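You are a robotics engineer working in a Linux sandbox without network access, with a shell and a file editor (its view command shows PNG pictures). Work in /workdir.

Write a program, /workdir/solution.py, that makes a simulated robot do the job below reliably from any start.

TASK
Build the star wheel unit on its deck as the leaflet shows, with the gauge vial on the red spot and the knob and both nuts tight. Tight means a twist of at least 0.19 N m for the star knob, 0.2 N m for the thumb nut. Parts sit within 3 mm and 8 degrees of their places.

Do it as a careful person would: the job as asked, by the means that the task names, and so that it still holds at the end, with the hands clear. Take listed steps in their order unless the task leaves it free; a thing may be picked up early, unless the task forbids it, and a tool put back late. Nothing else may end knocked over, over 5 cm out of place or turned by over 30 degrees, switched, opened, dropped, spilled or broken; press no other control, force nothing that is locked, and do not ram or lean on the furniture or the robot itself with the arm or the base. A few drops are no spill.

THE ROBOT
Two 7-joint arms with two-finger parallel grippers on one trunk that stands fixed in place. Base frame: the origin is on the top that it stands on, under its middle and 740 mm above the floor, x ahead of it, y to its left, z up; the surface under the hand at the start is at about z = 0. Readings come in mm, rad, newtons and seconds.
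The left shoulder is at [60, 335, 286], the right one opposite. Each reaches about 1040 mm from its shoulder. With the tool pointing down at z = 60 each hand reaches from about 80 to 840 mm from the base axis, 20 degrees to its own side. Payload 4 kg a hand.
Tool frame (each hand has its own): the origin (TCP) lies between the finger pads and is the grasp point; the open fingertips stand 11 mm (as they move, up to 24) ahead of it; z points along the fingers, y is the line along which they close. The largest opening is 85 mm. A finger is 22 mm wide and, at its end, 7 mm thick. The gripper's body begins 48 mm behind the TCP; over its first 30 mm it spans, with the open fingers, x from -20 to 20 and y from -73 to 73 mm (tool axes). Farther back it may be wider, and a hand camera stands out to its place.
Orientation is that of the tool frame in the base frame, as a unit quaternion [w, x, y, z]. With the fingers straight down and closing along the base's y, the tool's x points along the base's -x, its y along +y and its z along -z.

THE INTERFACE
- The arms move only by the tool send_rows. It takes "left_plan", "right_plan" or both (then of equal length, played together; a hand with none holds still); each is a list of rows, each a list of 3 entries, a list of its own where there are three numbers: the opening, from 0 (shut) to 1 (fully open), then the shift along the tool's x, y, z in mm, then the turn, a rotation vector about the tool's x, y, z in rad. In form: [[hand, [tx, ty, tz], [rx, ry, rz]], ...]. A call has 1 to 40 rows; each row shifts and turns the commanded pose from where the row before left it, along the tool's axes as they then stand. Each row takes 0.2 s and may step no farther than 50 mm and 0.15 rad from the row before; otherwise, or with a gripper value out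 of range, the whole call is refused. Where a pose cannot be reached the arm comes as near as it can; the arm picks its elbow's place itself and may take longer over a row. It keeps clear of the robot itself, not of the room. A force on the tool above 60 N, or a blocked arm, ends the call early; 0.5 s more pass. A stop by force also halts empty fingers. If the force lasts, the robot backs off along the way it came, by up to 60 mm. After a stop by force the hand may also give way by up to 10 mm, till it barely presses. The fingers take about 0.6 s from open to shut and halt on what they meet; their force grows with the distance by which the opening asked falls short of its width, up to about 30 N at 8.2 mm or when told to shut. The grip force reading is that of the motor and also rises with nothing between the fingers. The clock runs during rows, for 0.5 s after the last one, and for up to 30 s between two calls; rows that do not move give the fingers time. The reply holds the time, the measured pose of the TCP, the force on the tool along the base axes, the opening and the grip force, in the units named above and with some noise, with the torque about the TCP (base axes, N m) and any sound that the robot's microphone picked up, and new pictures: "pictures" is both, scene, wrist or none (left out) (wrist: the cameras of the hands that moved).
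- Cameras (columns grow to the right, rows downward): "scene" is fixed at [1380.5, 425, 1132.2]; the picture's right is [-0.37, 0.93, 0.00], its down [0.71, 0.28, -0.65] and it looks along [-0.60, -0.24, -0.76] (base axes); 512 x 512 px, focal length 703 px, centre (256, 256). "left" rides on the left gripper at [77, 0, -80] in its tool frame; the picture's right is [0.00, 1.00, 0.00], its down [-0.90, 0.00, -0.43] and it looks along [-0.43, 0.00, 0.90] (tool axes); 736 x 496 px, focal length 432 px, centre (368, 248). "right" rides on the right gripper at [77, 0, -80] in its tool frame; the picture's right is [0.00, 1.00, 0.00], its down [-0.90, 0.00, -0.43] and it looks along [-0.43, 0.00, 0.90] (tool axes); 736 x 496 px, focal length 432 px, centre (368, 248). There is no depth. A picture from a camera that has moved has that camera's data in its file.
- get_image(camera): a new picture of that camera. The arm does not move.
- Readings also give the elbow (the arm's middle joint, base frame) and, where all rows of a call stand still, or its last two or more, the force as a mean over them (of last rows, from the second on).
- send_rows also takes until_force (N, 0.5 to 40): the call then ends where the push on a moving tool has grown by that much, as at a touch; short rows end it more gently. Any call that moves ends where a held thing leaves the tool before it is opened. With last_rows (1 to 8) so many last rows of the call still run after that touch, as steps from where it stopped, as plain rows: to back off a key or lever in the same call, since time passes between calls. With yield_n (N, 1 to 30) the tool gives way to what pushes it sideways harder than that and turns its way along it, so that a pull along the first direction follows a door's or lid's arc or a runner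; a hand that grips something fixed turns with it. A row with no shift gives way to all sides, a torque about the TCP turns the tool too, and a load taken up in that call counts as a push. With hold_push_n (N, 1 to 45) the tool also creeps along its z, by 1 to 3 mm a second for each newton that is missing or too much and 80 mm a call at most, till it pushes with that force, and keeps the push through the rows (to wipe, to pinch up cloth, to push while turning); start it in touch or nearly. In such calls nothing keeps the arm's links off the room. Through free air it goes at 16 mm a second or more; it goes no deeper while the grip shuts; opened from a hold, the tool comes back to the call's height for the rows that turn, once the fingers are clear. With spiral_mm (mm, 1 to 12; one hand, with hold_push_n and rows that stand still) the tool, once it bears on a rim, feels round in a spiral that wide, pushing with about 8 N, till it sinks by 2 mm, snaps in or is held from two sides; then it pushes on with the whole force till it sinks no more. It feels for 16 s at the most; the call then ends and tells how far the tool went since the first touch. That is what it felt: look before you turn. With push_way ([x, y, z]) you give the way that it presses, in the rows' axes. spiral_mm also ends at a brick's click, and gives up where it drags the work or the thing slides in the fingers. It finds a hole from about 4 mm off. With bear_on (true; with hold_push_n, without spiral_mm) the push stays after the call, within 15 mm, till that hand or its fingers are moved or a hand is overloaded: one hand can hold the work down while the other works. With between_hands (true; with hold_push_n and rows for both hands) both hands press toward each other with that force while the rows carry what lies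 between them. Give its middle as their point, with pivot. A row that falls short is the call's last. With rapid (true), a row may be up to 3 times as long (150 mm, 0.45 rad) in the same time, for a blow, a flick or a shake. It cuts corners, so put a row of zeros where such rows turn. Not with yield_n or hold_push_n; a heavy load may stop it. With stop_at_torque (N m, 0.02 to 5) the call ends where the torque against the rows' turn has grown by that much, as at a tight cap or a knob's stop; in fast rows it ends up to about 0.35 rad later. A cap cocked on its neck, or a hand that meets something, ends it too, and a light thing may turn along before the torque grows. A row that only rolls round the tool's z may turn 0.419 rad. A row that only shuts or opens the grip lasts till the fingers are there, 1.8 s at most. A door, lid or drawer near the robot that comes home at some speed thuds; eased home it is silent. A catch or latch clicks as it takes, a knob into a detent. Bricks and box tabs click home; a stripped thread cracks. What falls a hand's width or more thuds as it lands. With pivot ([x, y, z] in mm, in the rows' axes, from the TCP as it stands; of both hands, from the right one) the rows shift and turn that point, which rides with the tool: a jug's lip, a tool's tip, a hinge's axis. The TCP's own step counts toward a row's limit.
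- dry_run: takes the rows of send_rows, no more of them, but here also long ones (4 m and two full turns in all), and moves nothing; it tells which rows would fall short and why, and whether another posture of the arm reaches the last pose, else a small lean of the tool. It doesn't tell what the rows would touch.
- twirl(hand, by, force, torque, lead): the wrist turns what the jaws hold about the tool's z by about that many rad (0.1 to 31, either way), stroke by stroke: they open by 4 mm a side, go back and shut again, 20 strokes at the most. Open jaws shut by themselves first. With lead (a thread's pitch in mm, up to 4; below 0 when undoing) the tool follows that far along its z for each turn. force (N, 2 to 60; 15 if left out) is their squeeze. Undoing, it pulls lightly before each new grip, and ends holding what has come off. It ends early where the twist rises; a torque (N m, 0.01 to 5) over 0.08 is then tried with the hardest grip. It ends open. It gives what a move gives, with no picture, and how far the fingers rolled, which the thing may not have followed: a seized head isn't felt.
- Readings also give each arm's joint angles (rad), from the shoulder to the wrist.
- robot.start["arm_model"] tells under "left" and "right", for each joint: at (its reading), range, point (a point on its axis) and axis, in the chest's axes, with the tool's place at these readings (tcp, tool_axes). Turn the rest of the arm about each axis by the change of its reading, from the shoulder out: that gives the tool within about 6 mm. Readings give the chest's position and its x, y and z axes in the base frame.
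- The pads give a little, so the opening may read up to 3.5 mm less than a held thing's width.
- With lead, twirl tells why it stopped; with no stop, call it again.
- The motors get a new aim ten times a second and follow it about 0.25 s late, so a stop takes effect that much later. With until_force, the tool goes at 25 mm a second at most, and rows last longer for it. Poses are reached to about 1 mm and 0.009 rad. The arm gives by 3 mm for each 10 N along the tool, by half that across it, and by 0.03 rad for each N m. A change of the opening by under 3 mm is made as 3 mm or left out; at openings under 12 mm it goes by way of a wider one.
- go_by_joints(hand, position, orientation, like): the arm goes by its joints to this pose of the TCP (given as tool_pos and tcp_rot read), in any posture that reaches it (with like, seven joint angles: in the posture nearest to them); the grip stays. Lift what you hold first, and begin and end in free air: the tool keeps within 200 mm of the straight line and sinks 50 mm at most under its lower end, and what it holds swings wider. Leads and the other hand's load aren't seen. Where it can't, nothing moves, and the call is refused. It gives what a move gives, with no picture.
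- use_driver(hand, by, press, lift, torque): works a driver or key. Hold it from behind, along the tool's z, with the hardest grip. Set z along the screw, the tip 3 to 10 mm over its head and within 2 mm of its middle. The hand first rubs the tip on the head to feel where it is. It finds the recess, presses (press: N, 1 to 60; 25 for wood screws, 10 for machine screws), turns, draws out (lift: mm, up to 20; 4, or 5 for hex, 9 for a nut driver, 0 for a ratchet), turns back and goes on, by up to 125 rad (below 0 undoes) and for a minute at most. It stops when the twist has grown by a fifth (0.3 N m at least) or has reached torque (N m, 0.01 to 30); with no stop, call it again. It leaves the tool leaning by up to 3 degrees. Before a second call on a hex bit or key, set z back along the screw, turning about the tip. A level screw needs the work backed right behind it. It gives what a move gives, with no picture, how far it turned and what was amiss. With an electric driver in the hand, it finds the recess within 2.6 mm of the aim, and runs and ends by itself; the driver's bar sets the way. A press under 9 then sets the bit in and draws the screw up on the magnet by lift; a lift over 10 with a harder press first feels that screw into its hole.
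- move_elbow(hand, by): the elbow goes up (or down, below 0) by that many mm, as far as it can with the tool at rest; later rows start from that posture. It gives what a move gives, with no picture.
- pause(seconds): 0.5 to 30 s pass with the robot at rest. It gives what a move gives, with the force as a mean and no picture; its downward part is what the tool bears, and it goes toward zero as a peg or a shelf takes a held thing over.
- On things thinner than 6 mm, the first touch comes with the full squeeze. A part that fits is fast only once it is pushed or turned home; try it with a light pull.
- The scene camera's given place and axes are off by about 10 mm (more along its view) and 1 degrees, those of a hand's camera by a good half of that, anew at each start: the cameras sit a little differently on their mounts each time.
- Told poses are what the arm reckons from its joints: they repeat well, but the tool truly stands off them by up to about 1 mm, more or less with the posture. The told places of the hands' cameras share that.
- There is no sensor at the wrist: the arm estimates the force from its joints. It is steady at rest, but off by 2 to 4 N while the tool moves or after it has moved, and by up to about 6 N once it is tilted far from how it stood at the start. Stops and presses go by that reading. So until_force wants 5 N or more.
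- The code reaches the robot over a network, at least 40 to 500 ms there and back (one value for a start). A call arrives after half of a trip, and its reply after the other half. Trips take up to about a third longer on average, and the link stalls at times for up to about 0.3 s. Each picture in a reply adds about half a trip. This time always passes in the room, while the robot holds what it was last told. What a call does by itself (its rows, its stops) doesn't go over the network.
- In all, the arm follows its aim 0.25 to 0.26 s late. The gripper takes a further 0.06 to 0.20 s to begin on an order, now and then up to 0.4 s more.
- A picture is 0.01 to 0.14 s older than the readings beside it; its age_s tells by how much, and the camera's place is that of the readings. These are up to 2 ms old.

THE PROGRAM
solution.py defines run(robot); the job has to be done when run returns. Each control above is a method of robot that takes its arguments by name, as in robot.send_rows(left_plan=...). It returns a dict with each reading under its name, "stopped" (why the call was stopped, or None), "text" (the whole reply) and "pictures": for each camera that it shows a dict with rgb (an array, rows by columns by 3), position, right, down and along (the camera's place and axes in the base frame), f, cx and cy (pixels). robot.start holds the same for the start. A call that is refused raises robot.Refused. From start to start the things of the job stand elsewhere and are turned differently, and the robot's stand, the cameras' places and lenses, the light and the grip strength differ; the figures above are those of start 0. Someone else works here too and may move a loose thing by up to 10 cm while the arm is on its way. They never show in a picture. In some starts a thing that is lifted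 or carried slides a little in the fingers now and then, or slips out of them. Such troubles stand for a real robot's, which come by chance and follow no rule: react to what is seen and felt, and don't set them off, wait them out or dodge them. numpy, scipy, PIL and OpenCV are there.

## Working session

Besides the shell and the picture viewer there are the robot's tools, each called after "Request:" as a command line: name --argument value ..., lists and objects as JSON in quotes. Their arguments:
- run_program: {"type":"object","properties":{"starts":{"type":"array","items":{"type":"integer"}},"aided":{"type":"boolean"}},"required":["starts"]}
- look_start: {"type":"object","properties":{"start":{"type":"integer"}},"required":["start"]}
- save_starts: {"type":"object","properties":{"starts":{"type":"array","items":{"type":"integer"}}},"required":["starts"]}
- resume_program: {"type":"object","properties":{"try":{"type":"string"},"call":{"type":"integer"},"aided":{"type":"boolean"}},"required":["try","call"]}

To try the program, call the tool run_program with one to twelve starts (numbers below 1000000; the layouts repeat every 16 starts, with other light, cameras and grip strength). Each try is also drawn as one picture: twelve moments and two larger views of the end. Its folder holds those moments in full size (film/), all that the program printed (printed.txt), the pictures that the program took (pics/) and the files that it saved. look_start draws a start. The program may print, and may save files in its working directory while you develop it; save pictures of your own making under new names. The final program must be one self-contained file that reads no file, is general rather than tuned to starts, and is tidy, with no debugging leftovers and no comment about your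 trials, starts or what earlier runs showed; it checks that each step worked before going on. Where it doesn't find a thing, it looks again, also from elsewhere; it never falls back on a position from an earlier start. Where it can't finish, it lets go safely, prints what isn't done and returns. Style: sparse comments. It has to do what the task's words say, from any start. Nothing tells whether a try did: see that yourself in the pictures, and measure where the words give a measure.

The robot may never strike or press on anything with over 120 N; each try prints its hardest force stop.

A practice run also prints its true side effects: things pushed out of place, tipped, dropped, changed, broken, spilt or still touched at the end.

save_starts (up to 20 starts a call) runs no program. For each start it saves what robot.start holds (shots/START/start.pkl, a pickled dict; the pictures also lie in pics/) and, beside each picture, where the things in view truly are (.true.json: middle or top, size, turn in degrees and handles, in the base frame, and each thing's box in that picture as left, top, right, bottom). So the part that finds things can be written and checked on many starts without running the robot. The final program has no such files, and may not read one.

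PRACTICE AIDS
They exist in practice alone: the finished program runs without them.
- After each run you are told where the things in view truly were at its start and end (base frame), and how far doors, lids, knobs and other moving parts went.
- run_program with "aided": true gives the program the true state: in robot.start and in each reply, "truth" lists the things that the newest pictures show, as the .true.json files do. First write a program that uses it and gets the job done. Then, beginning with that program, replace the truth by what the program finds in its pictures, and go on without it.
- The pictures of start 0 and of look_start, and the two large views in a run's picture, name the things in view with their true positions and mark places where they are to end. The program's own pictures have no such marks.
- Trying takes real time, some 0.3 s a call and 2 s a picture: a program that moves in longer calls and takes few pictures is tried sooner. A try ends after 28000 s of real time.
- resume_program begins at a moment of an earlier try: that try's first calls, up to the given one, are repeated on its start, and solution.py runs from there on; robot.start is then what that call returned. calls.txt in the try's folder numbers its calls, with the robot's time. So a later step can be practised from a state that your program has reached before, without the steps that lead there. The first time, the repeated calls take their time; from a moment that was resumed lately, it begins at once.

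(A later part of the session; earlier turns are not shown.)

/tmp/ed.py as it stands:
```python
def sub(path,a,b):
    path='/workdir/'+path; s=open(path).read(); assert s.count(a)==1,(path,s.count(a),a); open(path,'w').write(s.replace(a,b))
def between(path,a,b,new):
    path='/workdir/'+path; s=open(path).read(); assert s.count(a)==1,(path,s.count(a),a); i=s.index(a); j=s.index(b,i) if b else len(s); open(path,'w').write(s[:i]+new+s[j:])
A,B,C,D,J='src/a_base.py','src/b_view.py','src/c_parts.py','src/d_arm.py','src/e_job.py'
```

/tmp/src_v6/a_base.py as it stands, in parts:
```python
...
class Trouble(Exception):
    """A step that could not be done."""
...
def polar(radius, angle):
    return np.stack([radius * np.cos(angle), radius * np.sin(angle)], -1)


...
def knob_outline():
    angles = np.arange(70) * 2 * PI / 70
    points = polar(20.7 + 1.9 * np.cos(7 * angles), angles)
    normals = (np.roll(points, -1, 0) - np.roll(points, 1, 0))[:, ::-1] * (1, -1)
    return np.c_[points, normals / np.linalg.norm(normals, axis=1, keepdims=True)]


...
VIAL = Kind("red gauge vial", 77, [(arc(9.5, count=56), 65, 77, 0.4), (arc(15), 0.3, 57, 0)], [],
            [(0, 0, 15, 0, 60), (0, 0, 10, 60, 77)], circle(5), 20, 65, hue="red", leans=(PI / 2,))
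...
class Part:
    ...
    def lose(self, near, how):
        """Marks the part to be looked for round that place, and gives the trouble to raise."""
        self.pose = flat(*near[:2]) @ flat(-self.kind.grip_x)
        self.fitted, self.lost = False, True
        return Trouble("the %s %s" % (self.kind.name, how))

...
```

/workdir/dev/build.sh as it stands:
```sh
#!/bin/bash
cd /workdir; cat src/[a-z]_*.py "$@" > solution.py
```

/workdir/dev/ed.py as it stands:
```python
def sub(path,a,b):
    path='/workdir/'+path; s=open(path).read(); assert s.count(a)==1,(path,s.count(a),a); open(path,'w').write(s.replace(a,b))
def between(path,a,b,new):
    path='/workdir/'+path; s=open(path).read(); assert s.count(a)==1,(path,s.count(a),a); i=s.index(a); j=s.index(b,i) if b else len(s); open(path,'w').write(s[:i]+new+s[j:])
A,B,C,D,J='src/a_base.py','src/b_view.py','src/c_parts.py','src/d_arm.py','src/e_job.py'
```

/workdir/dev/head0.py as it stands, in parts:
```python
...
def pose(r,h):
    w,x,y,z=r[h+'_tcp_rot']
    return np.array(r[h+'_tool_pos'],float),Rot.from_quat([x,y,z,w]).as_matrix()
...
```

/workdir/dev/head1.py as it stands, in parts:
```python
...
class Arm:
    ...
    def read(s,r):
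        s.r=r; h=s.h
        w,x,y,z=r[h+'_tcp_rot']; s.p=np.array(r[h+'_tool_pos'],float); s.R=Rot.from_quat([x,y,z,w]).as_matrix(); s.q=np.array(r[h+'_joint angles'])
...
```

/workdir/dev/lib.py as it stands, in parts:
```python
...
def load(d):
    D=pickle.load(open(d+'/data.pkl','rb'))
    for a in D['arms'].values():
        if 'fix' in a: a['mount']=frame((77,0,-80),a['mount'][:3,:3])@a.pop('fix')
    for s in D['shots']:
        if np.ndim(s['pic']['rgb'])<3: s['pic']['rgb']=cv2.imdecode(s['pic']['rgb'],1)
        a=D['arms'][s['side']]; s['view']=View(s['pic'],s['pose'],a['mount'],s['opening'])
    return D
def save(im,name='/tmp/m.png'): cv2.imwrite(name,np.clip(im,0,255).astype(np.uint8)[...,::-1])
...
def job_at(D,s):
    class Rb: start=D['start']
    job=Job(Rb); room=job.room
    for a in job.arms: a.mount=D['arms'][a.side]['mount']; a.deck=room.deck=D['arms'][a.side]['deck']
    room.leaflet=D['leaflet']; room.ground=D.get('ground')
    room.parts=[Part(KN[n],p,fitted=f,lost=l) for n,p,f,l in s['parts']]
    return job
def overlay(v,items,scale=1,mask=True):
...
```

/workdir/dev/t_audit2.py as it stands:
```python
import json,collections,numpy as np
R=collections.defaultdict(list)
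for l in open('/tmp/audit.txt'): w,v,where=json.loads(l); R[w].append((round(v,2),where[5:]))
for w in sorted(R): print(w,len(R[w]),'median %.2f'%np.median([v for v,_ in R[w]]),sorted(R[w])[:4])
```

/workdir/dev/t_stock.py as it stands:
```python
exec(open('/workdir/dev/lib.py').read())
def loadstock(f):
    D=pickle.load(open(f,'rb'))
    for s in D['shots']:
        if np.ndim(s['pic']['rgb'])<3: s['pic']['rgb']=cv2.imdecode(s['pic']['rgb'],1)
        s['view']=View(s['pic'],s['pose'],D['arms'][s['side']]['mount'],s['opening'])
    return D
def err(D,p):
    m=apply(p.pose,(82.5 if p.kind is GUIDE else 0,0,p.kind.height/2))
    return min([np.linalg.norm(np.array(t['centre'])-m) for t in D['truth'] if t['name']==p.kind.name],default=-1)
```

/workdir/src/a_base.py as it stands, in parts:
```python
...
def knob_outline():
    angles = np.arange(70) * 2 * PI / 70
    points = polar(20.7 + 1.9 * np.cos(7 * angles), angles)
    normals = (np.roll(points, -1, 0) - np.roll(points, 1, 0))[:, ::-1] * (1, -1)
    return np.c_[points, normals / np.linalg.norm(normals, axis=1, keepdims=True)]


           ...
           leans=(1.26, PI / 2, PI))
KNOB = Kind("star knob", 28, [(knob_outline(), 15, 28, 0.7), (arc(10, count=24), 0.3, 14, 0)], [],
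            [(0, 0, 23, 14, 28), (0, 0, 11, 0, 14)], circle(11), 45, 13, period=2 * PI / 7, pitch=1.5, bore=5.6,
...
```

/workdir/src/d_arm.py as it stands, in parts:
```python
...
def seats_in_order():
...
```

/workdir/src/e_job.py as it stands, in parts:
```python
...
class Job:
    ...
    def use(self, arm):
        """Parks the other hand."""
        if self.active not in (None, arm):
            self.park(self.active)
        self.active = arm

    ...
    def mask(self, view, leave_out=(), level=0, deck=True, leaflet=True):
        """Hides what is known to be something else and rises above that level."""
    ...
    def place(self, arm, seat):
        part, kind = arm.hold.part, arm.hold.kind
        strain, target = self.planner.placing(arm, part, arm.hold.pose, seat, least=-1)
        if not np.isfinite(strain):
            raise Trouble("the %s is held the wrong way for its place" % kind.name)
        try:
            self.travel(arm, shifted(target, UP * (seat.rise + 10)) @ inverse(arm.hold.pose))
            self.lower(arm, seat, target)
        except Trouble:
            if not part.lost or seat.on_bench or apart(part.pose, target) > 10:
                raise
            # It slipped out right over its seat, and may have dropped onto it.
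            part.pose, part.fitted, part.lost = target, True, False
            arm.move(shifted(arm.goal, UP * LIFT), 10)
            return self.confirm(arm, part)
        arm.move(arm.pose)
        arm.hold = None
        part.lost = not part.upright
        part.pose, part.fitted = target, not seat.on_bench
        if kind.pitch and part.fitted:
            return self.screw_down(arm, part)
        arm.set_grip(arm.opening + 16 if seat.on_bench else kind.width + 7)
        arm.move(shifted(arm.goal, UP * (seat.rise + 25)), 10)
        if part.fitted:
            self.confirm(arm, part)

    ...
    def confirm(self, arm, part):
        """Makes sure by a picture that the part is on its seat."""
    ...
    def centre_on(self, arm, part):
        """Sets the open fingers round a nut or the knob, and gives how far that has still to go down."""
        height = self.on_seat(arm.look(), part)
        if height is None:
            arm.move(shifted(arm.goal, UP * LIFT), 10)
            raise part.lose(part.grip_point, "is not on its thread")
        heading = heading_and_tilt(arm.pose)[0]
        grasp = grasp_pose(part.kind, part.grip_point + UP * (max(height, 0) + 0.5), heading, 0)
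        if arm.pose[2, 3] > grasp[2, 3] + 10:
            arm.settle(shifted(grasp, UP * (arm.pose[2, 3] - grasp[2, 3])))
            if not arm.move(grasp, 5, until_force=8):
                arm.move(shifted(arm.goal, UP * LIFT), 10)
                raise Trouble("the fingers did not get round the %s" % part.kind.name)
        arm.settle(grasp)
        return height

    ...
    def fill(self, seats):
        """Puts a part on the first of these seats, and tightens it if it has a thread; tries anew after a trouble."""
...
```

```bash
cd /workdir; cp /tmp/audit.txt /tmp/audit_old.txt; python - <<'E'
exec(open('dev/ed.py').read())
sub(A,'polar(20.7 + 1.9 * np.cos','polar(20.7 + 2.0 * np.cos')
sub(A,'(knob_outline(), 15, 28, 0.7)','(knob_outline(), 15, 28, 1.3)')
sub(J,'''            raise part.lose(part.grip_point, "is not on its thread")
''','''            self.confirm(arm, part)
            raise Trouble("the %s can't be made out between the fingers" % part.kind.name)
''')
E
cat dev/t_stock4.py; (timeout 560 python dev/t_audit.py; python dev/t_audit2.py) 2>&1 | cut -c1-260
```

```text
exec(open('/workdir/dev/t_stock.py').read())
if len(sys.argv)>3:
    src=open('/workdir/src/c_parts.py').read().replace('> 0.42)','> 0.25)'); exec(src)
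for f in sorted(glob.glob('/tmp/stock/%s*.pkl'%sys.argv[1])):
    D=loadstock(f); job=job_at(D,D['shots'][0]); room=job.room; room.parts=[]
    V=[s['view'] for s in D['shots']]; it=iter([V[:6],V[6:]]); job.survey=lambda places: next(it)
    real=job.pick_out; n=[0]
    def po(*a): n[0]+=1; return real(*a)
    job.pick_out=po; t=time.time()
    job.take_stock()
    print(f[11:-4],len(V),'passes',n[0],'%.0fs'%(time.time()-t),[(p.kind.name,round(p.score,2),round(err(D,p)),p.lost) for p in room.parts if p.lost or not 0<=err(D,p)<5],flush=True)
calib 36 median 0.89 [(0.74, '036_start128 left'), (0.76, '036_start131 right'), (0.82, '037_start127 left'), (0.83, '036_start131 left')]
calib sightings 36 median 7.00 [(6.0, '035_start120 left'), (6.0, '036_start127 left'), (6.0, '037_start127 left'), (7.0, '035_start120 right')]
close black spacer 28 median 0.48 [(0.39, '036_start127 176'), (0.41, '036_start127 181'), (0.43, '035_start123 148'), (0.44, '035_start125 177')]
close blue star wheel 36 median 0.51 [(0.38, '036_start131 307'), (0.38, '036_start131 312'), (0.42, '035_start125 196'), (0.42, '035_start125 201')]
close bronze collar 32 median 0.50 [(0.39, '036_start130 92'), (0.4, '036_start130 87'), (0.42, '036_start128 89'), (0.44, '036_start128 94')]
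close clamp disc 24 median 0.52 [(0.44, '036_start129 754'), (0.46, '036_start129 759'), (0.48, '036_start130 757'), (0.49, '036_start128 800')]
close curved guide 28 median 0.54 [(0.46, '036_start129 532'), (0.49, '036_start129 537'), (0.49, '036_start131 593'), (0.49, '036_start131 596')]
close red gauge vial 33 median 0.35 [(-0.4, '037_start129 155'), (0.25, '040_start139 464'), (0.25, '040_start142 500'), (0.26, '040_start139 469')]
close star knob 27 median 0.46 [(0.32, '036_start131 938'), (0.34, '036_start131 943'), (0.37, '035_start121 533'), (0.37, '035_start122 532')]
close steel sleeve 94 median 0.42 [(0.35, '037_start127 199'), (0.35, '037_start127 223'), (0.37, '036_start127 259'), (0.37, '037_start127 194')]
close thumb nut 68 median 0.50 [(0.25, '037_start127 265'), (0.26, '037_start127 260'), (0.37, '035_start120 268'), (0.37, '036_start129 626')]
close white star wheel 32 median 0.53 [(0.41, '035_start125 144'), (0.45, '036_start129 156'), (0.46, '036_start131 181'), (0.48, '036_start128 151')]
deck 18 median 0.98 [(0.91, '035_start120'), (0.94, '036_start131'), (0.94, '037_start131'), (0.97, '035_start122')]
hue black spacer 28 median 0.12 [(0.09, '036_start127 181 green'), (0.1, '036_start129 190 green'), (0.11, '035_start121 176 yellow'), (0.11, '036_start127 176 green')]
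hue blue star wheel 36 median 0.20 [(0.13, '036_start131 307 grey'), (0.13, '036_start131 312 grey'), (0.14, '035_start125 201 grey'), (0.14, '036_start128 209 grey')]
hue bronze collar 32 median 0.20 [(0.16, '036_start127 64 grey'), (0.16, '036_start127 69 grey'), (0.17, '035_start122 118 grey'), (0.18, '035_start122 113 grey')]
hue clamp disc 24 median 0.12 [(0.06, '040_start139 501 yellow'), (0.06, '040_start139 506 yellow'), (0.09, '035_start122 503 yellow'), (0.1, '035_start122 508 yellow')]
hue curved guide 28 median 0.12 [(0.07, '036_start129 469 grey'), (0.07, '036_start129 508 grey'), (0.08, '035_start121 291 grey'), (0.08, '036_start129 464 grey')]
hue red gauge vial 32 median 0.43 [(0.32, '036_start128 768 grey'), (0.35, '036_start128 763 grey'), (0.41, '035_start125 486 grey'), (0.41, '035_start125 490 grey')]
hue star knob 27 median 0.12 [(0.1, '035_start121 530 green'), (0.1, '035_start122 558 green'), (0.11, '035_start120 474 yellow'), (0.11, '035_start121 533 green')]
hue steel sleeve 94 median 0.12 [(0.06, '040_start139 233 yellow'), (0.06, '040_start139 238 yellow'), (0.07, '036_start126 256 yellow'), (0.07, '036_start126 261 yellow')]
hue thumb nut 68 median 0.12 [(0.05, '040_start139 376 yellow'), (0.06, '037_start129 377 yellow'), (0.06, '037_start129 380 yellow'), (0.06, '040_start139 371 yellow')]
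hue white star wheel 32 median 0.08 [(0.03, '036_start128 151 yellow'), (0.04, '036_start128 146 yellow'), (0.06, '036_start129 156 yellow'), (0.06, '036_start129 159 yellow')]
leaflet 18 median 0.86 [(0.71, '035_start121'), (0.74, '036_start127'), (0.74, '037_start127'), (0.81, '036_start130')]
seat black spacer 14 median 0.35 [(0.32, '035_start121 199'), (0.32, '036_start126 197'), (0.32, '036_start130 185'), (0.34, '035_start120 148')]
seat blue star wheel 14 median 0.45 [(0.28, '036_start131 333'), (0.35, '036_start129 268'), (0.37, '036_start127 232'), (0.42, '036_start130 220')]
seat bronze collar 14 median 0.38 [(0.25, '036_start127 89'), (0.29, '035_start124 117'), (0.31, '036_start131 174'), (0.32, '036_start126 140')]
seat clamp disc 12 median 0.30 [(0.2, '035_start125 540'), (0.27, '036_start128 823'), (0.28, '036_start130 780'), (0.3, '035_start120 464')]
seat curved guide 12 median 0.33 [(0.12, '036_start130 579'), (0.19, '036_start131 619'), (0.21, '035_start120 263'), (0.21, '036_start128 347')]
seat red gauge vial 12 median 0.18 [(0.09, '035_start120 439'), (0.13, '035_start121 495'), (0.15, '036_start128 798'), (0.16, '036_start131 901')]
seat star knob 60 median 0.32 [(0.15, '035_start122 597'), (0.17, '035_start122 584'), (0.2, '035_start121 566'), (0.2, '035_start122 613')]
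seat steel sleeve 29 median 0.24 [(-0.34, '036_start131 377'), (-0.28, '036_start131 388'), (-0.2, '036_start131 382'), (0.18, '036_start129 296')]
seat thumb nut 167 median 0.34 [(0.23, '035_start120 292'), (0.23, '036_start129 620'), (0.24, '035_start120 308'), (0.24, '035_start125 455')]
seat white star wheel 14 median 0.43 [(0.34, '035_start122 167'), (0.36, '036_start131 204'), (0.37, '040_start142 173'), (0.38, '035_start125 171')]
```

```bash
cd /workdir; grep -n -B6 -A14 '#155 ' runs/037_start129/log.txt | cut -c1-230 | head -50; cat > /tmp/t.py <<'E'
exec(open('/workdir/dev/lib.py').read())
D=load('runs/037_start129'); s=[s for s in D['shots'] if s['call']==155][0]
job=job_at(D,s); part=[p for p in job.room.parts if p.kind is VIAL][0]; v=s['view']
job.mask(v,[part],0,deck=False,leaflet=False)
print(part.pose[:3,3],[t for t in s['truth'] if 'vial' in t['name']])
save(overlay(v,[(VIAL,part.pose,(0,255,0))]))
E
python /tmp/t.py
```

```text
11- 297.6 #144  put_aside !! the steel sleeve slipped out of the fingers
12- 297.6 #144  === GAVE UP the steel sleeve slipped out of the fingers
13- 297.6 #144  seek: steel sleeve [592.1 199.   11. ] 0  TRUE [605.0, 207.0, 10.0] yaw 110.0 tilt 90
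14- 308.2 #150    inspect steel sleeve [607.65 204.87  10.18] 20 s0.76 LEAN90 TRUE [605.0, 207.0, 10.0] yaw 110.0 tilt 90 -> steel sleeve [606.97 205.11  10.18] 20 s0.77 LEAN90 TRUE [605.0, 207.0, 10.0] yaw 110.0 tilt 90 
15- 308.2 #150  seek steel sleeve [606.97 205.11  10.18] 20 LEAN90 TRUE [605.0, 207.0, 10.0] yaw 110.0 tilt 90 ->  
16- 308.2 #150  choose  -> left red gauge vial head -0.22 tilt 0.00 spare 16 cost 0.00 
17: 315.6 #155    close_look !! the red gauge vial is not where it was
18: 315.6 #155  fetch !! the red gauge vial is not where it was
19: 315.6 #155  retry the red gauge vial is not where it was
20: 315.6 #155  seek: red gauge vial [657.33 198.6   38.5 ] 0  TRUE [656.0, 199.0, 39.0] yaw 145.0 tilt 0
21- 325.8 #161    inspect red gauge vial [656.37 200.38  38.68] 0 s0.91  TRUE [656.0, 199.0, 39.0] yaw 145.0 tilt 0 -> red gauge vial [656.92 199.13  38.65] 1 s0.81  TRUE [656.0, 199.0, 39.0] yaw 145.0 tilt 0 
22- 325.8 #161  seek red gauge vial [656.92 199.13  38.65] 1  TRUE [656.0, 199.0, 39.0] yaw 145.0 tilt 0 ->  
23- 325.8 #161  choose  -> left red gauge vial head 0.31 tilt 0.00 spare 16 cost 0.03 
24- 329.2 #163    close_look left red gauge vial [656.91 199.19  38.59] 1  TRUE [656.0, 199.0, 39.0] yaw 145.0 tilt 0 -> 0.09 
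25- 333.4 #168    close_look left red gauge vial [656.59 199.36  38.53] 1  TRUE [656.0, 199.0, 39.0] yaw 145.0 tilt 0 -> 0.36 
26- 345.4 #180  fetch left red gauge vial head 0.31 tilt 0.00 spare 16 cost 0.03 ->  open 20.0 grip 33 f [-0.7  0.5 -1.6] change [0. 0. 0.] [0. 0. 0.] at [657.83 199.39  78.39] TRUE [657.0, 199.0, 79.0] yaw 145.0 tilt 0
27- 345.4 #180  === NO DROP POSE
28- 345.4 #180  put_aside: left
29- 349.7 #182          update   -> 0.95 
30- 349.7 #182        check_hold left seat[ 200. -120.  -12.] [670.95 199.67  -0.41] ->  open 20.0 grip 33 f [ 0.6 -0.2 -0.8] change [ 0.05 -0.03  0.06] [-0.06  0.   -0.  ] at [671.25 199.43  63.05] TRUE [670.0, 199.0, 63.0] yaw 1
31- 352.4 #184      lower left seat[ 200. -120.  -12.] [670.95 199.67  -0.41] ->  open 20.0 grip 33 f [-1.3 -0.1  5.4] change [ 0.05 -0.03  0.06] [-0.06  0.   -0.  ] at [672.43 198.93  38.35] TRUE [671.0, 199.0, 39.0] yaw 113.0 ti
32- 355.8 #187  put_aside left ->  
33- 355.8 #187  choose  -> left thumb nut head -1.24 tilt 0.00 spare 16 cost 0.02 
34- 363.0 #189    close_look left thumb nut [177.52 -18.92  13.12] 0  TRUE [177.0, -18.0, 13.0] yaw 76.0 tilt 0 -> 1.18 
[657.32 198.59   0.18] [{'name': 'red gauge vial', 'centre': [656.0, 199.0, 39.0], 'size': [30.0, 30.0, 77.0], 'yaw': 145.0, 'tilt': 0, 'foot_top_z': [0.0, 77.0]}]
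```

View /tmp/m.png

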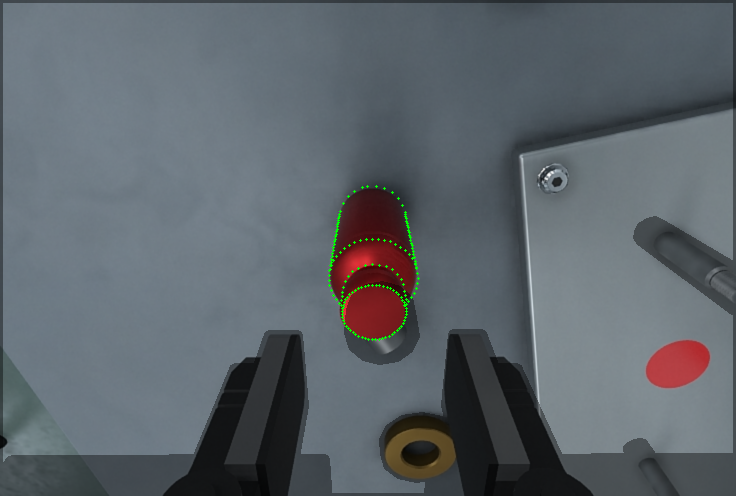

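```bash
cd /workdir; ls /tmp/stock | wc -l; ls /tmp/stock | cut -c1-3 | sort | uniq -c; (OMP_NUM_THREADS=1 python dev/t_stock4.py '*[02468]' > /tmp/s1.txt 2>&1 & OMP_NUM_THREADS=1 python dev/t_stock4.py '*[13579]' > /tmp/s2.txt 2>&1; wait); cat /tmp/s1.txt /tmp/s2.txt | cut -c1-200
```

```text
47
      2 025
      6 027
      2 028
      4 029
      4 030
      4 032
      6 033
      6 035
      6 036
      4 037
      2 040
      1 045
Still running in the background as job /tmp/bash_jobs.1000/c06fd70fc2c6 (pid 12152).
```

```bash
cat /tmp/s1.txt /tmp/s2.txt | cut -c1-200; ps aux --sort=-%cpu | head -4 | cut -c1-150
```

```text
025_start63 15 passes 2 41s []
025_start65 15 passes 2 35s []
027_start66 6 passes 1 22s []
027_start67 6 passes 1 21s []
027_start68 6 passes 1 23s []
027_start72 6 passes 1 22s []
027_start73 15 passes 2 36s []
027_start77 15 passes 2 39s []
028_start68 6 passes 1 20s []
028_start72 6 passes 1 23s []
029_start66 6 passes 1 22s []
029_start68 15 passes 2 37s []
029_start72 6 passes 1 23s []
029_start77 15 passes 2 39s []
030_start66 6 passes 1 23s []
030_start68 15 passes 2 42s []
030_start72 6 passes 1 24s []
030_start77 6 passes 1 22s []
032_start100 15 passes 2 41s []
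032_start101 6 passes 1 22s []
032_start102 15 passes 2 39s []
032_start119 6 passes 1 22s []
033_start104 6 passes 1 24s []
033_start105 6 passes 1 21s []
033_start106 6 passes 1 22s []
033_start107 6 passes 1 22s []
033_start108 6 passes 1 23s []
033_start111 6 passes 1 25s []
035_start120 6 passes 1 25s []
035_start121 15 passes 2 42s []
035_start122 15 passes 2 42s []
035_start123 6 passes 1 23s []
035_start124 6 passes 2 34s []
035_start125 15 passes 2 43s []
036_start126 6 passes 1 29s []
036_start127 6 passes 1 27s []
036_start128 6 passes 1 24s []
036_start129 15 passes 2 54s []
036_start130 6 passes 1 24s []
025_start63 15 passes 2 40s []
025_start65 15 passes 2 36s []
027_start66 6 passes 1 20s []
027_start67 6 passes 1 21s []
027_start68 6 passes 1 22s []
027_start72 6 passes 1 21s []
027_start73 15 passes 2 36s []
027_start77 15 passes 2 38s []
028_start72 6 passes 1 22s []
029_start66 6 passes 1 22s []
029_start68 15 passes 2 39s []
029_start72 6 passes 1 23s []
029_start77 15 passes 2 39s []
030_start66 6 passes 1 22s []
030_start68 15 passes 2 41s []
030_start72 6 passes 1 25s []
030_start77 6 passes 1 23s []
032_start100 15 passes 2 42s []
032_start101 6 passes 1 23s []
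032_start102 15 passes 2 42s []
032_start119 6 passes 1 23s []
033_start104 6 passes 1 24s []
033_start105 6 passes 1 23s []
033_start106 6 passes 1 21s []
033_start107 6 passes 1 22s []
033_start108 6 passes 1 23s []
033_start111 6 passes 1 25s []
035_start120 6 passes 1 26s []
035_start121 15 passes 2 44s []
035_start122 15 passes 2 41s []
035_start123 6 passes 1 22s []
035_start124 6 passes 2 34s []
035_start125 15 passes 2 43s []
036_start126 6 passes 1 25s []
036_start127 6 passes 1 29s []
036_start128 6 passes 1 22s []
036_start129 15 passes 2 53s []
036_start130 6 passes 1 27s []
036_start131 15 passes 2 55s []
USER       PID %CPU %MEM    VSZ   RSS TTY      STAT START   TIME COMMAND
root         1  0.5  0.3  67700 14936 ?        S<Ll Dec25   5:31 /process_api --firecracker-init --addr 0.0.0.0:2024 --max-ws-buffer-size 32768 --bloc
```

```bash
cd /workdir; kill 12163; grep -n 'knob' runs/035_start122/log.txt | cut -c1-170 | head -30; grep -n -B3 'choose.*star knob' runs/035_start122/log.txt | cut -c1-170; ls dev; cat dev/x_two.py
```

```text
1: 260.8 #110  take_stock ->  wheel 0.80 wheel 0.88 guide 0.97 vial 0.72 collar 0.84 knob 0.81 disc 0.85 spacer 0.78 sleeve 0.90 nut 0.84 nut 0.83 sleeve 0.87
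124:1383.3 #529  choose  -> right star knob head 0.38 tilt -0.26 spare 16 cost 0.96 RELAY 
125:1397.7 #532    close_look right star knob [175.09 165.1   14.54] 48  TRUE [176.0, 164.0, 14.0] yaw -69.0 tilt 0 -> 1.53 
126:1401.8 #536    close_look right star knob [175.04 164.67  14.53] 47  TRUE [176.0, 164.0, 14.0] yaw -69.0 tilt 0 -> 0.44 
127:1414.9 #546  fetch right star knob head 0.38 tilt -0.26 spare 16 cost 0.96 RELAY ->  open 46.1 grip 30 f [ 0.9 -1.1 -0.3] change [0. 0. 0.] [0. 0. 0.] at [174.71 164.
131:1429.0 #556  choose  -> right star knob head 1.05 tilt 0.00 spare 16 cost 1.63 
132:1435.2 #558    close_look right star knob [219.91 160.39  14.51] 87  TRUE [221.0, 160.0, 14.0] yaw -30.0 tilt 0 -> 0.71 
133:1438.3 #561    close_look right star knob [219.8  160.27  14.5 ] 87  TRUE [221.0, 160.0, 14.0] yaw -30.0 tilt 0 -> 0.16 
134:1451.1 #571  fetch right star knob head 1.05 tilt 0.00 spare 16 cost 1.63 ->  open 46.1 grip 30 f [-0.9 -2.7  0.8] change [0. 0. 0.] [0. 0. 0.] at [219.75 160.47  54.
140:1510.7 #588      centre_on right star knob [599.85   1.16 104.54] 66  TRUE [600.0, 0.0, 112.0] yaw -102.0 tilt 0 -> 8.27 
142:1581.1 #593      centre_on right star knob [599.85   1.16 104.54] 100  TRUE [600.0, 0.0, 108.0] yaw 88.0 tilt 0 -> 4.15 
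144:1660.8 #601      centre_on right star knob [599.85   1.16 104.54] 111  TRUE [600.0, 0.0, 105.0] yaw -56.0 tilt 0 -> 0.79 
146:1683.3 #609      centre_on right star knob [599.85   1.16 104.54] 159  TRUE [600.0, 0.0, 105.0] yaw -59.0 tilt 0 -> 0.41 
148:1702.9 #617      centre_on right star knob [599.85   1.16 104.54] 161  TRUE [600.0, 0.0, 105.0] yaw -57.0 tilt 0 -> 0.75 
149:1705.5 #619    screw_down right star knob [599.85   1.16 104.54] 161  TRUE [600.0, 0.0, 105.0] yaw -57.0 tilt 0 ->  
121-1371.8 #520      check_hold left seat[ 0.  0. 68.] [599.86   0.12  80.77] ->  open 42.0 grip 30 f [ 2.2 -3.8  0.6] change [ 0.01  0.03 -0.02] [0.03 0.02 0.  ] at [599
122-1378.1 #525    lower left seat[ 0.  0. 68.] [599.86   0.12  80.77] ->  open 42.0 grip 30 f [ 1.4 -2.7  4.1] change [ 0.01  0.03 -0.02] [0.03 0.02 0.  ] at [599.98   0
123-1383.3 #529    confirm left clamp disc [599.86   0.12  85.77] 26  TRUE [600.0, 0.0, 85.0] yaw 0.0 tilt 0 ->  
124:1383.3 #529  choose  -> right star knob head 0.38 tilt -0.26 spare 16 cost 0.96 RELAY 
--
128-1419.2 #548        update   -> 0.89 
129-1419.2 #548      check_hold right seat[160. 380. -12.] [219.35 159.95   0.54] ->  open 46.1 grip 30 f [-0.7  0.2  0.6] change [0.01 0.02 0.01] [-0.02  0.05  0.02] at 
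130-1425.2 #553    lower right seat[160. 380. -12.] [219.35 159.95   0.54] ->  open 46.1 grip 30 f [-1.4 -2.2  5.3] change [0.01 0.02 0.01] [-0.02  0.05  0.02] at [219.83
131:1429.0 #556  choose  -> right star knob head 1.05 tilt 0.00 spare 16 cost 1.63 
ba0.py
ba1.py
build.sh
ed.py
head0.py
head1.py
insp.pkl
lg.sh
lg2.sh
lg3.sh
lib.py
meas.py
meas2.py
mk_hold.py
mk_insp.py
mk_stock.py
samples.pkl
sc.py
sheet.py
t1.py
t2.py
t3.py
t_146.py
t_146b.py
t_146c.py
t_acc.py
t_after.py
t_askew.py
t_audit.py
t_audit2.py
t_cases.py
t_deck.py
t_dims.py
t_find.py
t_flip.py
t_hard.py
t_hold.py
t_hold2.py
t_hold3.py
t_hover.py
t_hue.py
t_id.py
t_id2.py
t_id3.py
t_id4.py
t_insp.py
t_lying.py
t_mc.py
t_plan.py
t_refresh.py
t_refresh2.py
t_right.py
t_route.py
t_samp2.py
t_samples.py
t_seat.py
t_seat2.py
t_seat3.py
t_seek.py
t_stock.py
t_stock1.py
t_stock2.py
t_stock3.py
t_stock4.py
t_tumble.py
t_vial.py
t_vial2.py
v0.py
x8.npy
x_a.py
x_b.py
x_c.py
x_collect.py
x_d.py
x_data.py
x_drop.py
x_e1.py
x_e2.py
x_flip.py
x_hard.py
x_log.py
x_res.py
x_slip.py
x_spiral.py
x_sync.py
x_two.py
def DEV_RUN(job):
    real=Room.route
    def route(self,arm,start,goal,shape,leave_out=()):
        legs=real(self,arm,start,goal,shape,leave_out)
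        if len(self.parts)>11 and legs and np.allclose(start,arm.goal):
            LOG('ROUTE',start[:3,3],heading_and_tilt(start),goal[:3,3],heading_and_tilt(goal),'top',legs[1][0][2,3],'gap',self.clearance(arm,legs[1],shape,leave_out),[(p[:3,3].round().tolist()) for p in legs[1]])
        return legs
    Room.route=route
    job.find_bench()
    for arm in job.arms: job.calibrate(arm)
    job.take_stock()
    for p in job.room.parts: LOG(p.kind.name,p.middle,p.score)
    for seats in seats_in_order()[:2]: job.fill(seats)
```

```bash
cd /workdir; cat > dev/x_blind.py <<'E'
RESUME=('035_start122',529)
def DEV_RUN(job):
    real=Job.on_seat; n=[0]
    def on_seat(self,view,part):
        n[0]+=1
        return None if n[0] in (1,6) else real(self,view,part)
    Job.on_seat=on_seat
    for p in job.room.parts: p.tight=p.fitted
    job.fill(seats_in_order()[-1]); job.use(None)
E
dev/build.sh dev/x_log.py dev/x_blind.py; tail -9 /tmp/s1.txt
```

```text
035_start123 6 passes 1 23s []
035_start124 6 passes 2 34s []
035_start125 15 passes 2 43s []
036_start126 6 passes 1 29s []
036_start127 6 passes 1 27s []
036_start128 6 passes 1 24s []
036_start129 15 passes 2 54s []
036_start130 6 passes 1 24s []
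036_start131 15 passes 2 56s []
```

Request:
resume_program --try "035_start122" --call 529 --aided true

```text
start 122: the program ran to its end; ended at 1756 s after 128 calls; force stops 0; side effects: none; picture: runs/046_start122/film.png
truly, at the start (base frame, mm): bronze collar middle [430.0, -126.0, 5.0], turned 144.0 degrees; white star wheel middle [748.0, 280.0, 11.0], turned 44.0 degrees; black spacer middle [325.0, 124.0, 7.0], turned -174.0 degrees; blue star wheel middle [853.0, -75.0, 11.0], turned -7.0 degrees; curved guide middle [291.0, -231.0, 6.0], turned 101.0 degrees; red gauge vial middle [792.0, 140.0, 39.0], turned -56.0 degrees; clamp disc middle [314.0, -44.0, 5.0], turned -26.0 degrees; steel sleeve middle [244.0, 128.0, 11.0], turned -140.0 degrees; steel sleeve middle [470.0, 281.0, 11.0], turned 27.0 degrees; star knob middle [176.0, 164.0, 14.0], turned -69.0 degrees; thumb nut middle [446.0, 142.0, 13.0], turned 128.0 degrees; thumb nut middle [386.0, 72.0, 13.0], turned 168.0 degrees; leaflet middle [600.0, -289.0, 133.0], turned -180.0 degrees
truly, at the end (base frame, mm): white star wheel middle [600.0, 0.0, 33.0], turned 0.0 degrees; blue star wheel middle [600.0, 0.0, 69.0], turned -90.0 degrees; curved guide middle [600.0, 82.0, 40.0], turned 180.0 degrees; red gauge vial middle [600.0, 63.0, 51.0], turned -71.0 degrees; clamp disc middle [600.0, 0.0, 85.0], turned 0.0 degrees; steel sleeve middle [528.0, 75.0, 23.0], turned 138.0 degrees; steel sleeve middle [673.0, 75.0, 23.0], turned 49.0 degrees; star knob middle [600.0, 0.0, 105.0], turned -58.0 degrees; thumb nut middle [672.0, 75.0, 59.0], turned 101.0 degrees; thumb nut middle [528.0, 75.0, 59.0], turned 152.0 degrees; leaflet middle [600.0, -289.0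, 133.0], turned -180.0 degrees
Trying again: the star knob can't be made out between the fingers
Trying again: the star knob can't be made out between the fingers
time 1755.5 calls 657 real 458
```

```bash
cd /workdir; cut -c1-190 runs/046_start122/log.txt | tail -32; wc -l /tmp/s1.txt; grep -v '\[\]$' /tmp/s1.txt; tail -8 /tmp/s1.txt
```

```text
1431.3 #558  choose  -> right star knob head 1.05 tilt 0.00 spare 16 cost 1.63 
1437.4 #560    close_look right star knob [219.26 159.27  14.51] 85  TRUE [220.0, 158.0, 14.0] yaw -31.0 tilt 0 -> 0.68 
1442.5 #565    close_look right star knob [219.08 159.47  14.5 ] 85  TRUE [220.0, 158.0, 14.0] yaw -31.0 tilt 0 -> 0.27 
1457.2 #577  fetch right star knob head 1.05 tilt 0.00 spare 16 cost 1.63 ->  open 46.1 grip 30 f [-0.9 -0.3 -0.1] change [0. 0. 0.] [0. 0. 0.] at [219.48 159.52  54.7 ] TRUE [220.0, 159.0, 
1468.7 #580        update   -> 0.84 
1468.7 #580      check_hold right seat[ 0.  0. 78.] [599.85   1.16  90.54] ->  open 46.1 grip 29 f [-1.2 -2.4 -1.2] change [-0.02  0.03 -0.07] [-0.02  0.01  0.03] at [600.36   1.39 124.23] T
1474.3 #585      STOP send_rows stopped in row 3 (right hand): the force on the tool changed by as much as was asked; the commanded pose now lies on the row's line, as far along as the tool 
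1474.3 #585    lower right seat[ 0.  0. 78.] [599.85   1.16  90.54] ->  open 46.1 grip 30 f [ 1.7 -0.9  0.6] change [-0.02  0.03 -0.07] [-0.02  0.01  0.03] at [600.16   1.18 114.03] TRUE [60
1508.9 #587      twirl 7 0.28 6.999 4 False
1515.1 #592        confirm right star knob [599.85   1.16 104.54] 67  TRUE [600.0, 0.0, 112.0] yaw -101.0 tilt 0 ->  
1515.1 #592      centre_on !! the star knob can't be made out between the fingers
1515.1 #592    screw_down !! the star knob can't be made out between the fingers
1515.1 #592  place !! the star knob can't be made out between the fingers
1515.1 #592  tighten: seat[ 0.  0. 78.]
1527.6 #603    centre_on right star knob [599.85   1.16 104.54] 67  TRUE [600.0, 0.0, 112.0] yaw -101.0 tilt 0 -> 7.52 
1561.5 #604      twirl 7 0.28 6.999 4 False
1569.3 #611      centre_on right star knob [599.85   1.16 104.54] 76  TRUE [600.0, 0.0, 110.0] yaw -143.0 tilt 0 -> 5.70 
1633.1 #612      twirl 31 0.28 15.533 6 False
1642.6 #619      centre_on right star knob [599.85   1.16 104.54] 112  TRUE [600.0, 0.0, 106.0] yaw 48.0 tilt 0 -> 2.15 
1685.8 #620      twirl 31 0.28 7.697 5 True
1692.2 #625        confirm right star knob [599.85   1.16 104.54] 111  TRUE [600.0, 0.0, 105.0] yaw -56.0 tilt 0 ->  
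1692.2 #625      centre_on !! the star knob can't be made out between the fingers
1692.2 #625    screw_down !! the star knob can't be made out between the fingers
1692.2 #625  tighten !! the star knob can't be made out between the fingers
1692.2 #625  tighten: seat[ 0.  0. 78.]
1703.7 #633    centre_on right star knob [599.85   1.16 104.54] 111  TRUE [600.0, 0.0, 105.0] yaw -56.0 tilt 0 -> -0.33 
1717.4 #634      twirl 6 0.5 0.14 2 True
1724.6 #641      centre_on right star knob [599.85   1.16 104.54] 159  TRUE [600.0, 0.0, 105.0] yaw -60.0 tilt 0 -> 0.19 
1736.5 #642      twirl 1.5 0.24 0.017 2 True
1743.6 #649      centre_on right star knob [599.85   1.16 104.54] 161  TRUE [600.0, 0.0, 105.0] yaw -58.0 tilt 0 -> 0.25 
1746.2 #651    screw_down right star knob [599.85   1.16 104.54] 161  TRUE [600.0, 0.0, 105.0] yaw -58.0 tilt 0 -0.33 ->  
1746.2 #651  tighten seat[ 0.  0. 78.] ->  
47 /tmp/s1.txt
036_start131 15 passes 2 56s []
037_start126 6 passes 1 24s []
037_start127 6 passes 1 25s []
037_start129 15 passes 2 46s []
037_start131 15 passes 2 52s []
040_start139 6 passes 1 23s []
040_start142 15 passes 2 43s []
045_start146 15 passes 1 24s []
```

```bash
cd /workdir; dev/build.sh; awk 'length>120' solution.py | wc -l; python -m pyflakes solution.py 2>&1 | head; python -c "import ast;ast.parse(open('solution.py').read())"; grep -n -i -E 'truth|open\(|pickle|debug|TODO' solution.py; wc -l solution.py; cp solution.py /tmp/solution_v8.py; md5sum solution.py
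```

```text
0
python3.13: No module named pyflakes
2001 solution.py
f561217f466cbc5c7816933ea272422e  solution.py
```

Request:
run_program --starts '[160,161,162,163,164,165]'

```text
start 160: the program ran to its end; ended at 1605 s after 582 calls; force stops 0; side effects: none; picture: runs/047_start160/film.png
truly, at the start (base frame, mm): bronze collar middle [422.0, 167.0, 5.0], turned 73.0 degrees; white star wheel middle [902.0, 132.0, 11.0], turned -136.0 degrees; black spacer middle [487.0, -104.0, 7.0], turned -53.0 degrees; blue star wheel middle [816.0, -66.0, 11.0], turned 97.0 degrees; curved guide middle [248.0, -192.0, 6.0], turned 30.0 degrees; red gauge vial middle [927.0, -84.0, 39.0], turned 123.0 degrees; clamp disc middle [185.0, 112.0, 5.0], turned 0.0 degrees; steel sleeve middle [617.0, -121.0, 11.0], turned 154.0 degrees; steel sleeve middle [299.0, 40.0, 11.0], turned 170.0 degrees; star knob middle [185.0, 9.0, 14.0], turned 163.0 degrees; thumb nut middle [487.0, 146.0, 13.0], turned 126.0 degrees; thumb nut middle [343.0, 91.0, 13.0], turned -3.0 degrees; leaflet middle [614.0, -256.0, 133.0], turned 179.0 degrees
truly, at the end (base frame, mm): white star wheel middle [600.0, 0.0, 33.0], turned -90.0 degrees; blue star wheel middle [600.0, 0.0, 69.0], turned -180.0 degrees; curved guide middle [600.0, 82.0, 40.0], turned 180.0 degrees; red gauge vial middle [599.0, 65.0, 51.0], turned 63.0 degrees; clamp disc middle [600.0, -1.0, 85.0], turned -30.0 degrees; star knob middle [600.0, 0.0, 105.0], turned -168.0 degrees; thumb nut middle [528.0, 75.0, 59.0], turned 135.0 degrees; thumb nut middle [672.0, 75.0, 59.0], turned -168.0 degrees; leaflet middle [614.0, -256.0, 133.0], turned 179.0 degrees
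The star wheel unit is built.

start 161: the program ran to its end; ended at 1981 s after 747 calls; force stops 0; side effects: none; picture: runs/047_start161/film.png
truly, at the start (base frame, mm): bronze collar middle [510.0, 202.0, 5.0], turned -87.0 degrees; white star wheel middle [804.0, 127.0, 11.0], turned 154.0 degrees; black spacer middle [283.0, 251.0, 7.0], turned -42.0 degrees; blue star wheel middle [835.0, -46.0, 11.0], turned 174.0 degrees; curved guide middle [237.0, -125.0, 6.0], turned -173.0 degrees; red gauge vial middle [656.0, 199.0, 39.0], turned 145.0 degrees; clamp disc middle [532.0, -132.0, 5.0], turned 71.0 degrees; steel sleeve middle [560.0, 184.0, 11.0], turned 75.0 degrees; steel sleeve middle [259.0, -220.0, 11.0], turned 34.0 degrees; star knob middle [305.0, 19.0, 14.0], turned 54.0 degrees; thumb nut middle [405.0, -37.0, 13.0], turned -44.0 degrees; thumb nut middle [177.0, -18.0, 13.0], turned 76.0 degrees; leaflet middle [610.0, -290.0, 133.0], turned 179.0 degrees
truly, at the end (base frame, mm): white star wheel middle [550.0, 0.0, 33.0], turned -180.0 degrees; blue star wheel middle [550.0, 0.0, 69.0], turned 90.0 degrees; curved guide middle [550.0, 82.0, 40.0], turned -180.0 degrees; red gauge vial middle [550.0, 63.0, 51.0], turned 128.0 degrees; clamp disc middle [550.0, 1.0, 85.0], turned 85.0 degrees; star knob middle [550.0, 0.0, 105.0], turned 88.0 degrees; thumb nut middle [622.0, 75.0, 59.0], turned -96.0 degrees; thumb nut middle [478.0, 75.0, 59.0], turned 93.0 degrees; leaflet middle [610.0, -290.0, 133.0], turned 179.0 degrees
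The star wheel unit is built.

start 162: the program ran to its end; ended at 1663 s after 611 calls; force stops 0; side effects: none; picture: runs/047_start162/film.png
truly, at the start (base frame, mm): bronze collar middle [346.0, 273.0, 5.0], turned 158.0 degrees; white star wheel middle [894.0, 132.0, 11.0], turned 168.0 degrees; black spacer middle [657.0, 160.0, 7.0], turned 56.0 degrees; blue star wheel middle [905.0, -93.0, 11.0], turned -30.0 degrees; curved guide middle [284.0, -197.0, 6.0], turned -98.0 degrees; red gauge vial middle [777.0, 127.0, 39.0], turned 112.0 degrees; clamp disc middle [513.0, -115.0, 5.0], turned -26.0 degrees; steel sleeve middle [231.0, -4.0, 11.0], turned 56.0 degrees; steel sleeve middle [328.0, 110.0, 11.0], turned -86.0 degrees; star knob middle [304.0, -33.0, 14.0], turned 112.0 degrees; thumb nut middle [489.0, 244.0, 13.0], turned -6.0 degrees; thumb nut middle [356.0, 29.0, 13.0], turned 108.0 degrees; leaflet middle [598.0, -302.0, 133.0], turned 177.0 degrees
truly, at the end (base frame, mm): white star wheel middle [600.0, 0.0, 33.0], turned 89.0 degrees; blue star wheel middle [600.0, 0.0, 69.0], turned -91.0 degrees; curved guide middle [600.0, 82.0, 40.0], turned 180.0 degrees; red gauge vial middle [602.0, 64.0, 51.0], turned 98.0 degrees; clamp disc middle [599.0, 0.0, 85.0], turned 34.0 degrees; star knob middle [600.0, 0.0, 105.0], turned 140.0 degrees; thumb nut middle [528.0, 75.0, 59.0], turned -48.0 degrees; thumb nut middle [672.0, 75.0, 59.0], turned 102.0 degrees; leaflet middle [598.0, -302.0, 133.0], turned 177.0 degrees
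The star wheel unit is built.

start 163: the program ran to its end; ended at 2226 s after 871 calls; force stops 0; side effects: none; picture: runs/047_start163/film.png
truly, at the start (base frame, mm): bronze collar middle [418.0, 202.0, 5.0], turned -160.0 degrees; white star wheel middle [677.0, 221.0, 11.0], turned -179.0 degrees; black spacer middle [495.0, 187.0, 7.0], turned -74.0 degrees; blue star wheel middle [837.0, 33.0, 11.0], turned -123.0 degrees; curved guide middle [178.0, -41.0, 6.0], turned -16.0 degrees; red gauge vial middle [664.0, -31.0, 39.0], turned -27.0 degrees; clamp disc middle [273.0, -254.0, 5.0], turned 15.0 degrees; steel sleeve middle [326.0, -78.0, 11.0], turned -109.0 degrees; steel sleeve middle [340.0, 150.0, 11.0], turned 178.0 degrees; star knob middle [215.0, 145.0, 14.0], turned -9.0 degrees; thumb nut middle [524.0, -162.0, 13.0], turned -143.0 degrees; thumb nut middle [136.0, 58.0, 13.0], turned -54.0 degrees; leaflet middle [571.0, -294.0, 133.0], turned -180.0 degrees
truly, at the end (base frame, mm): white star wheel middle [500.0, 0.0, 33.0], turned 180.0 degrees; blue star wheel middle [500.0, 0.0, 69.0], turned -91.0 degrees; curved guide middle [500.0, 82.0, 40.0], turned 180.0 degrees; red gauge vial middle [501.0, 63.0, 51.0], turned 39.0 degrees; clamp disc middle [500.0, 0.0, 85.0], turned 100.0 degrees; steel sleeve middle [428.0, 75.0, 23.0], turned -180.0 degrees; star knob middle [500.0, 0.0, 105.0], turned 12.0 degrees; thumb nut middle [572.0, 75.0, 59.0], turned -148.0 degrees; thumb nut middle [428.0, 75.0, 59.0], turned -53.0 degrees; leaflet middle [571.0, -294.0, 133.0], turned -180.0 degrees
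Trying again: the blue star wheel slipped out of the fingers
Trying again: the thumb nut slipped out of the fingers
Trying again: the red gauge vial slipped out of the fingers
Trying again: the red gauge vial slipped out of the fingers
The star wheel unit is built.

start 164: the program ran to its end; ended at 1666 s after 592 calls; force stops 0; side effects: none; picture: runs/047_start164/film.png
truly, at the start (base frame, mm): bronze collar middle [381.0, 201.0, 5.0], turned -42.0 degrees; white star wheel middle [620.0, 290.0, 11.0], turned 88.0 degrees; black spacer middle [409.0, -123.0, 7.0], turned -19.0 degrees; blue star wheel middle [792.0, 6.0, 11.0], turned 148.0 degrees; curved guide middle [158.0, -111.0, 6.0], turned 63.0 degrees; red gauge vial middle [884.0, -138.0, 39.0], turned -5.0 degrees; clamp disc middle [488.0, 185.0, 5.0], turned -140.0 degrees; steel sleeve middle [274.0, -11.0, 11.0], turned -98.0 degrees; steel sleeve middle [406.0, -52.0, 11.0], turned 167.0 degrees; star knob middle [334.0, -39.0, 14.0], turned -135.0 degrees; thumb nut middle [318.0, 120.0, 13.0], turned 75.0 degrees; thumb nut middle [220.0, 86.0, 13.0], turned 100.0 degrees; leaflet middle [550.0, -289.0, 133.0], turned -180.0 degrees
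truly, at the end (base frame, mm): white star wheel middle [550.0, 0.0, 33.0], turned 0.0 degrees; blue star wheel middle [550.0, 0.0, 69.0], turned 90.0 degrees; curved guide middle [550.0, 82.0, 40.0], turned 180.0 degrees; red gauge vial middle [550.0, 63.0, 51.0], turned -95.0 degrees; clamp disc middle [550.0, 0.0, 85.0], turned -137.0 degrees; star knob middle [550.0, 0.0, 105.0], turned -118.0 degrees; thumb nut middle [478.0, 75.0, 59.0], turned 52.0 degrees; thumb nut middle [622.0, 75.0, 59.0], turned 104.0 degrees; leaflet middle [550.0, -289.0, 133.0], turned -180.0 degrees
Trying again: the white star wheel slipped out of the fingers
Trying again: the curved guide is not where it was
The star wheel unit is built.

start 165: the program ran to its end; ended at 1584 s after 600 calls; force stops 0; side effects: none; picture: runs/047_start165/film.png
truly, at the start (base frame, mm): bronze collar middle [543.0, 192.0, 5.0], turned -91.0 degrees; white star wheel middle [759.0, 212.0, 11.0], turned 101.0 degrees; black spacer middle [361.0, 77.0, 7.0], turned 37.0 degrees; blue star wheel middle [847.0, -35.0, 11.0], turned 42.0 degrees; curved guide middle [294.0, -131.0, 6.0], turned 164.0 degrees; red gauge vial middle [880.0, 223.0, 39.0], turned -100.0 degrees; clamp disc middle [372.0, -330.0, 5.0], turned -20.0 degrees; steel sleeve middle [304.0, 51.0, 11.0], turned 163.0 degrees; steel sleeve middle [309.0, 223.0, 11.0], turned -15.0 degrees; star knob middle [463.0, 244.0, 14.0], turned -96.0 degrees; thumb nut middle [428.0, 64.0, 13.0], turned -10.0 degrees
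truly, at the end (base frame, mm): white star wheel middle [600.0, 0.0, 33.0], turned 90.0 degrees; blue star wheel middle [600.0, 0.0, 69.0], turned 0.0 degrees; curved guide middle [600.0, 82.0, 40.0], turned 180.0 degrees; red gauge vial middle [601.0, 64.0, 51.0], turned -168.0 degrees; clamp disc middle [601.0, 0.0, 85.0], turned 15.0 degrees; star knob middle [600.0, 0.0, 105.0], turned -117.0 degrees; thumb nut middle [672.0, 75.0, 59.0], turned -28.0 degrees; thumb nut middle [528.0, 75.0, 59.0], turned -94.0 degrees; leaflet middle [684.0, -243.0, 133.0], turned -179.0 degrees
Trying again: the steel sleeve slipped out of the fingers
The star wheel unit is built.
```

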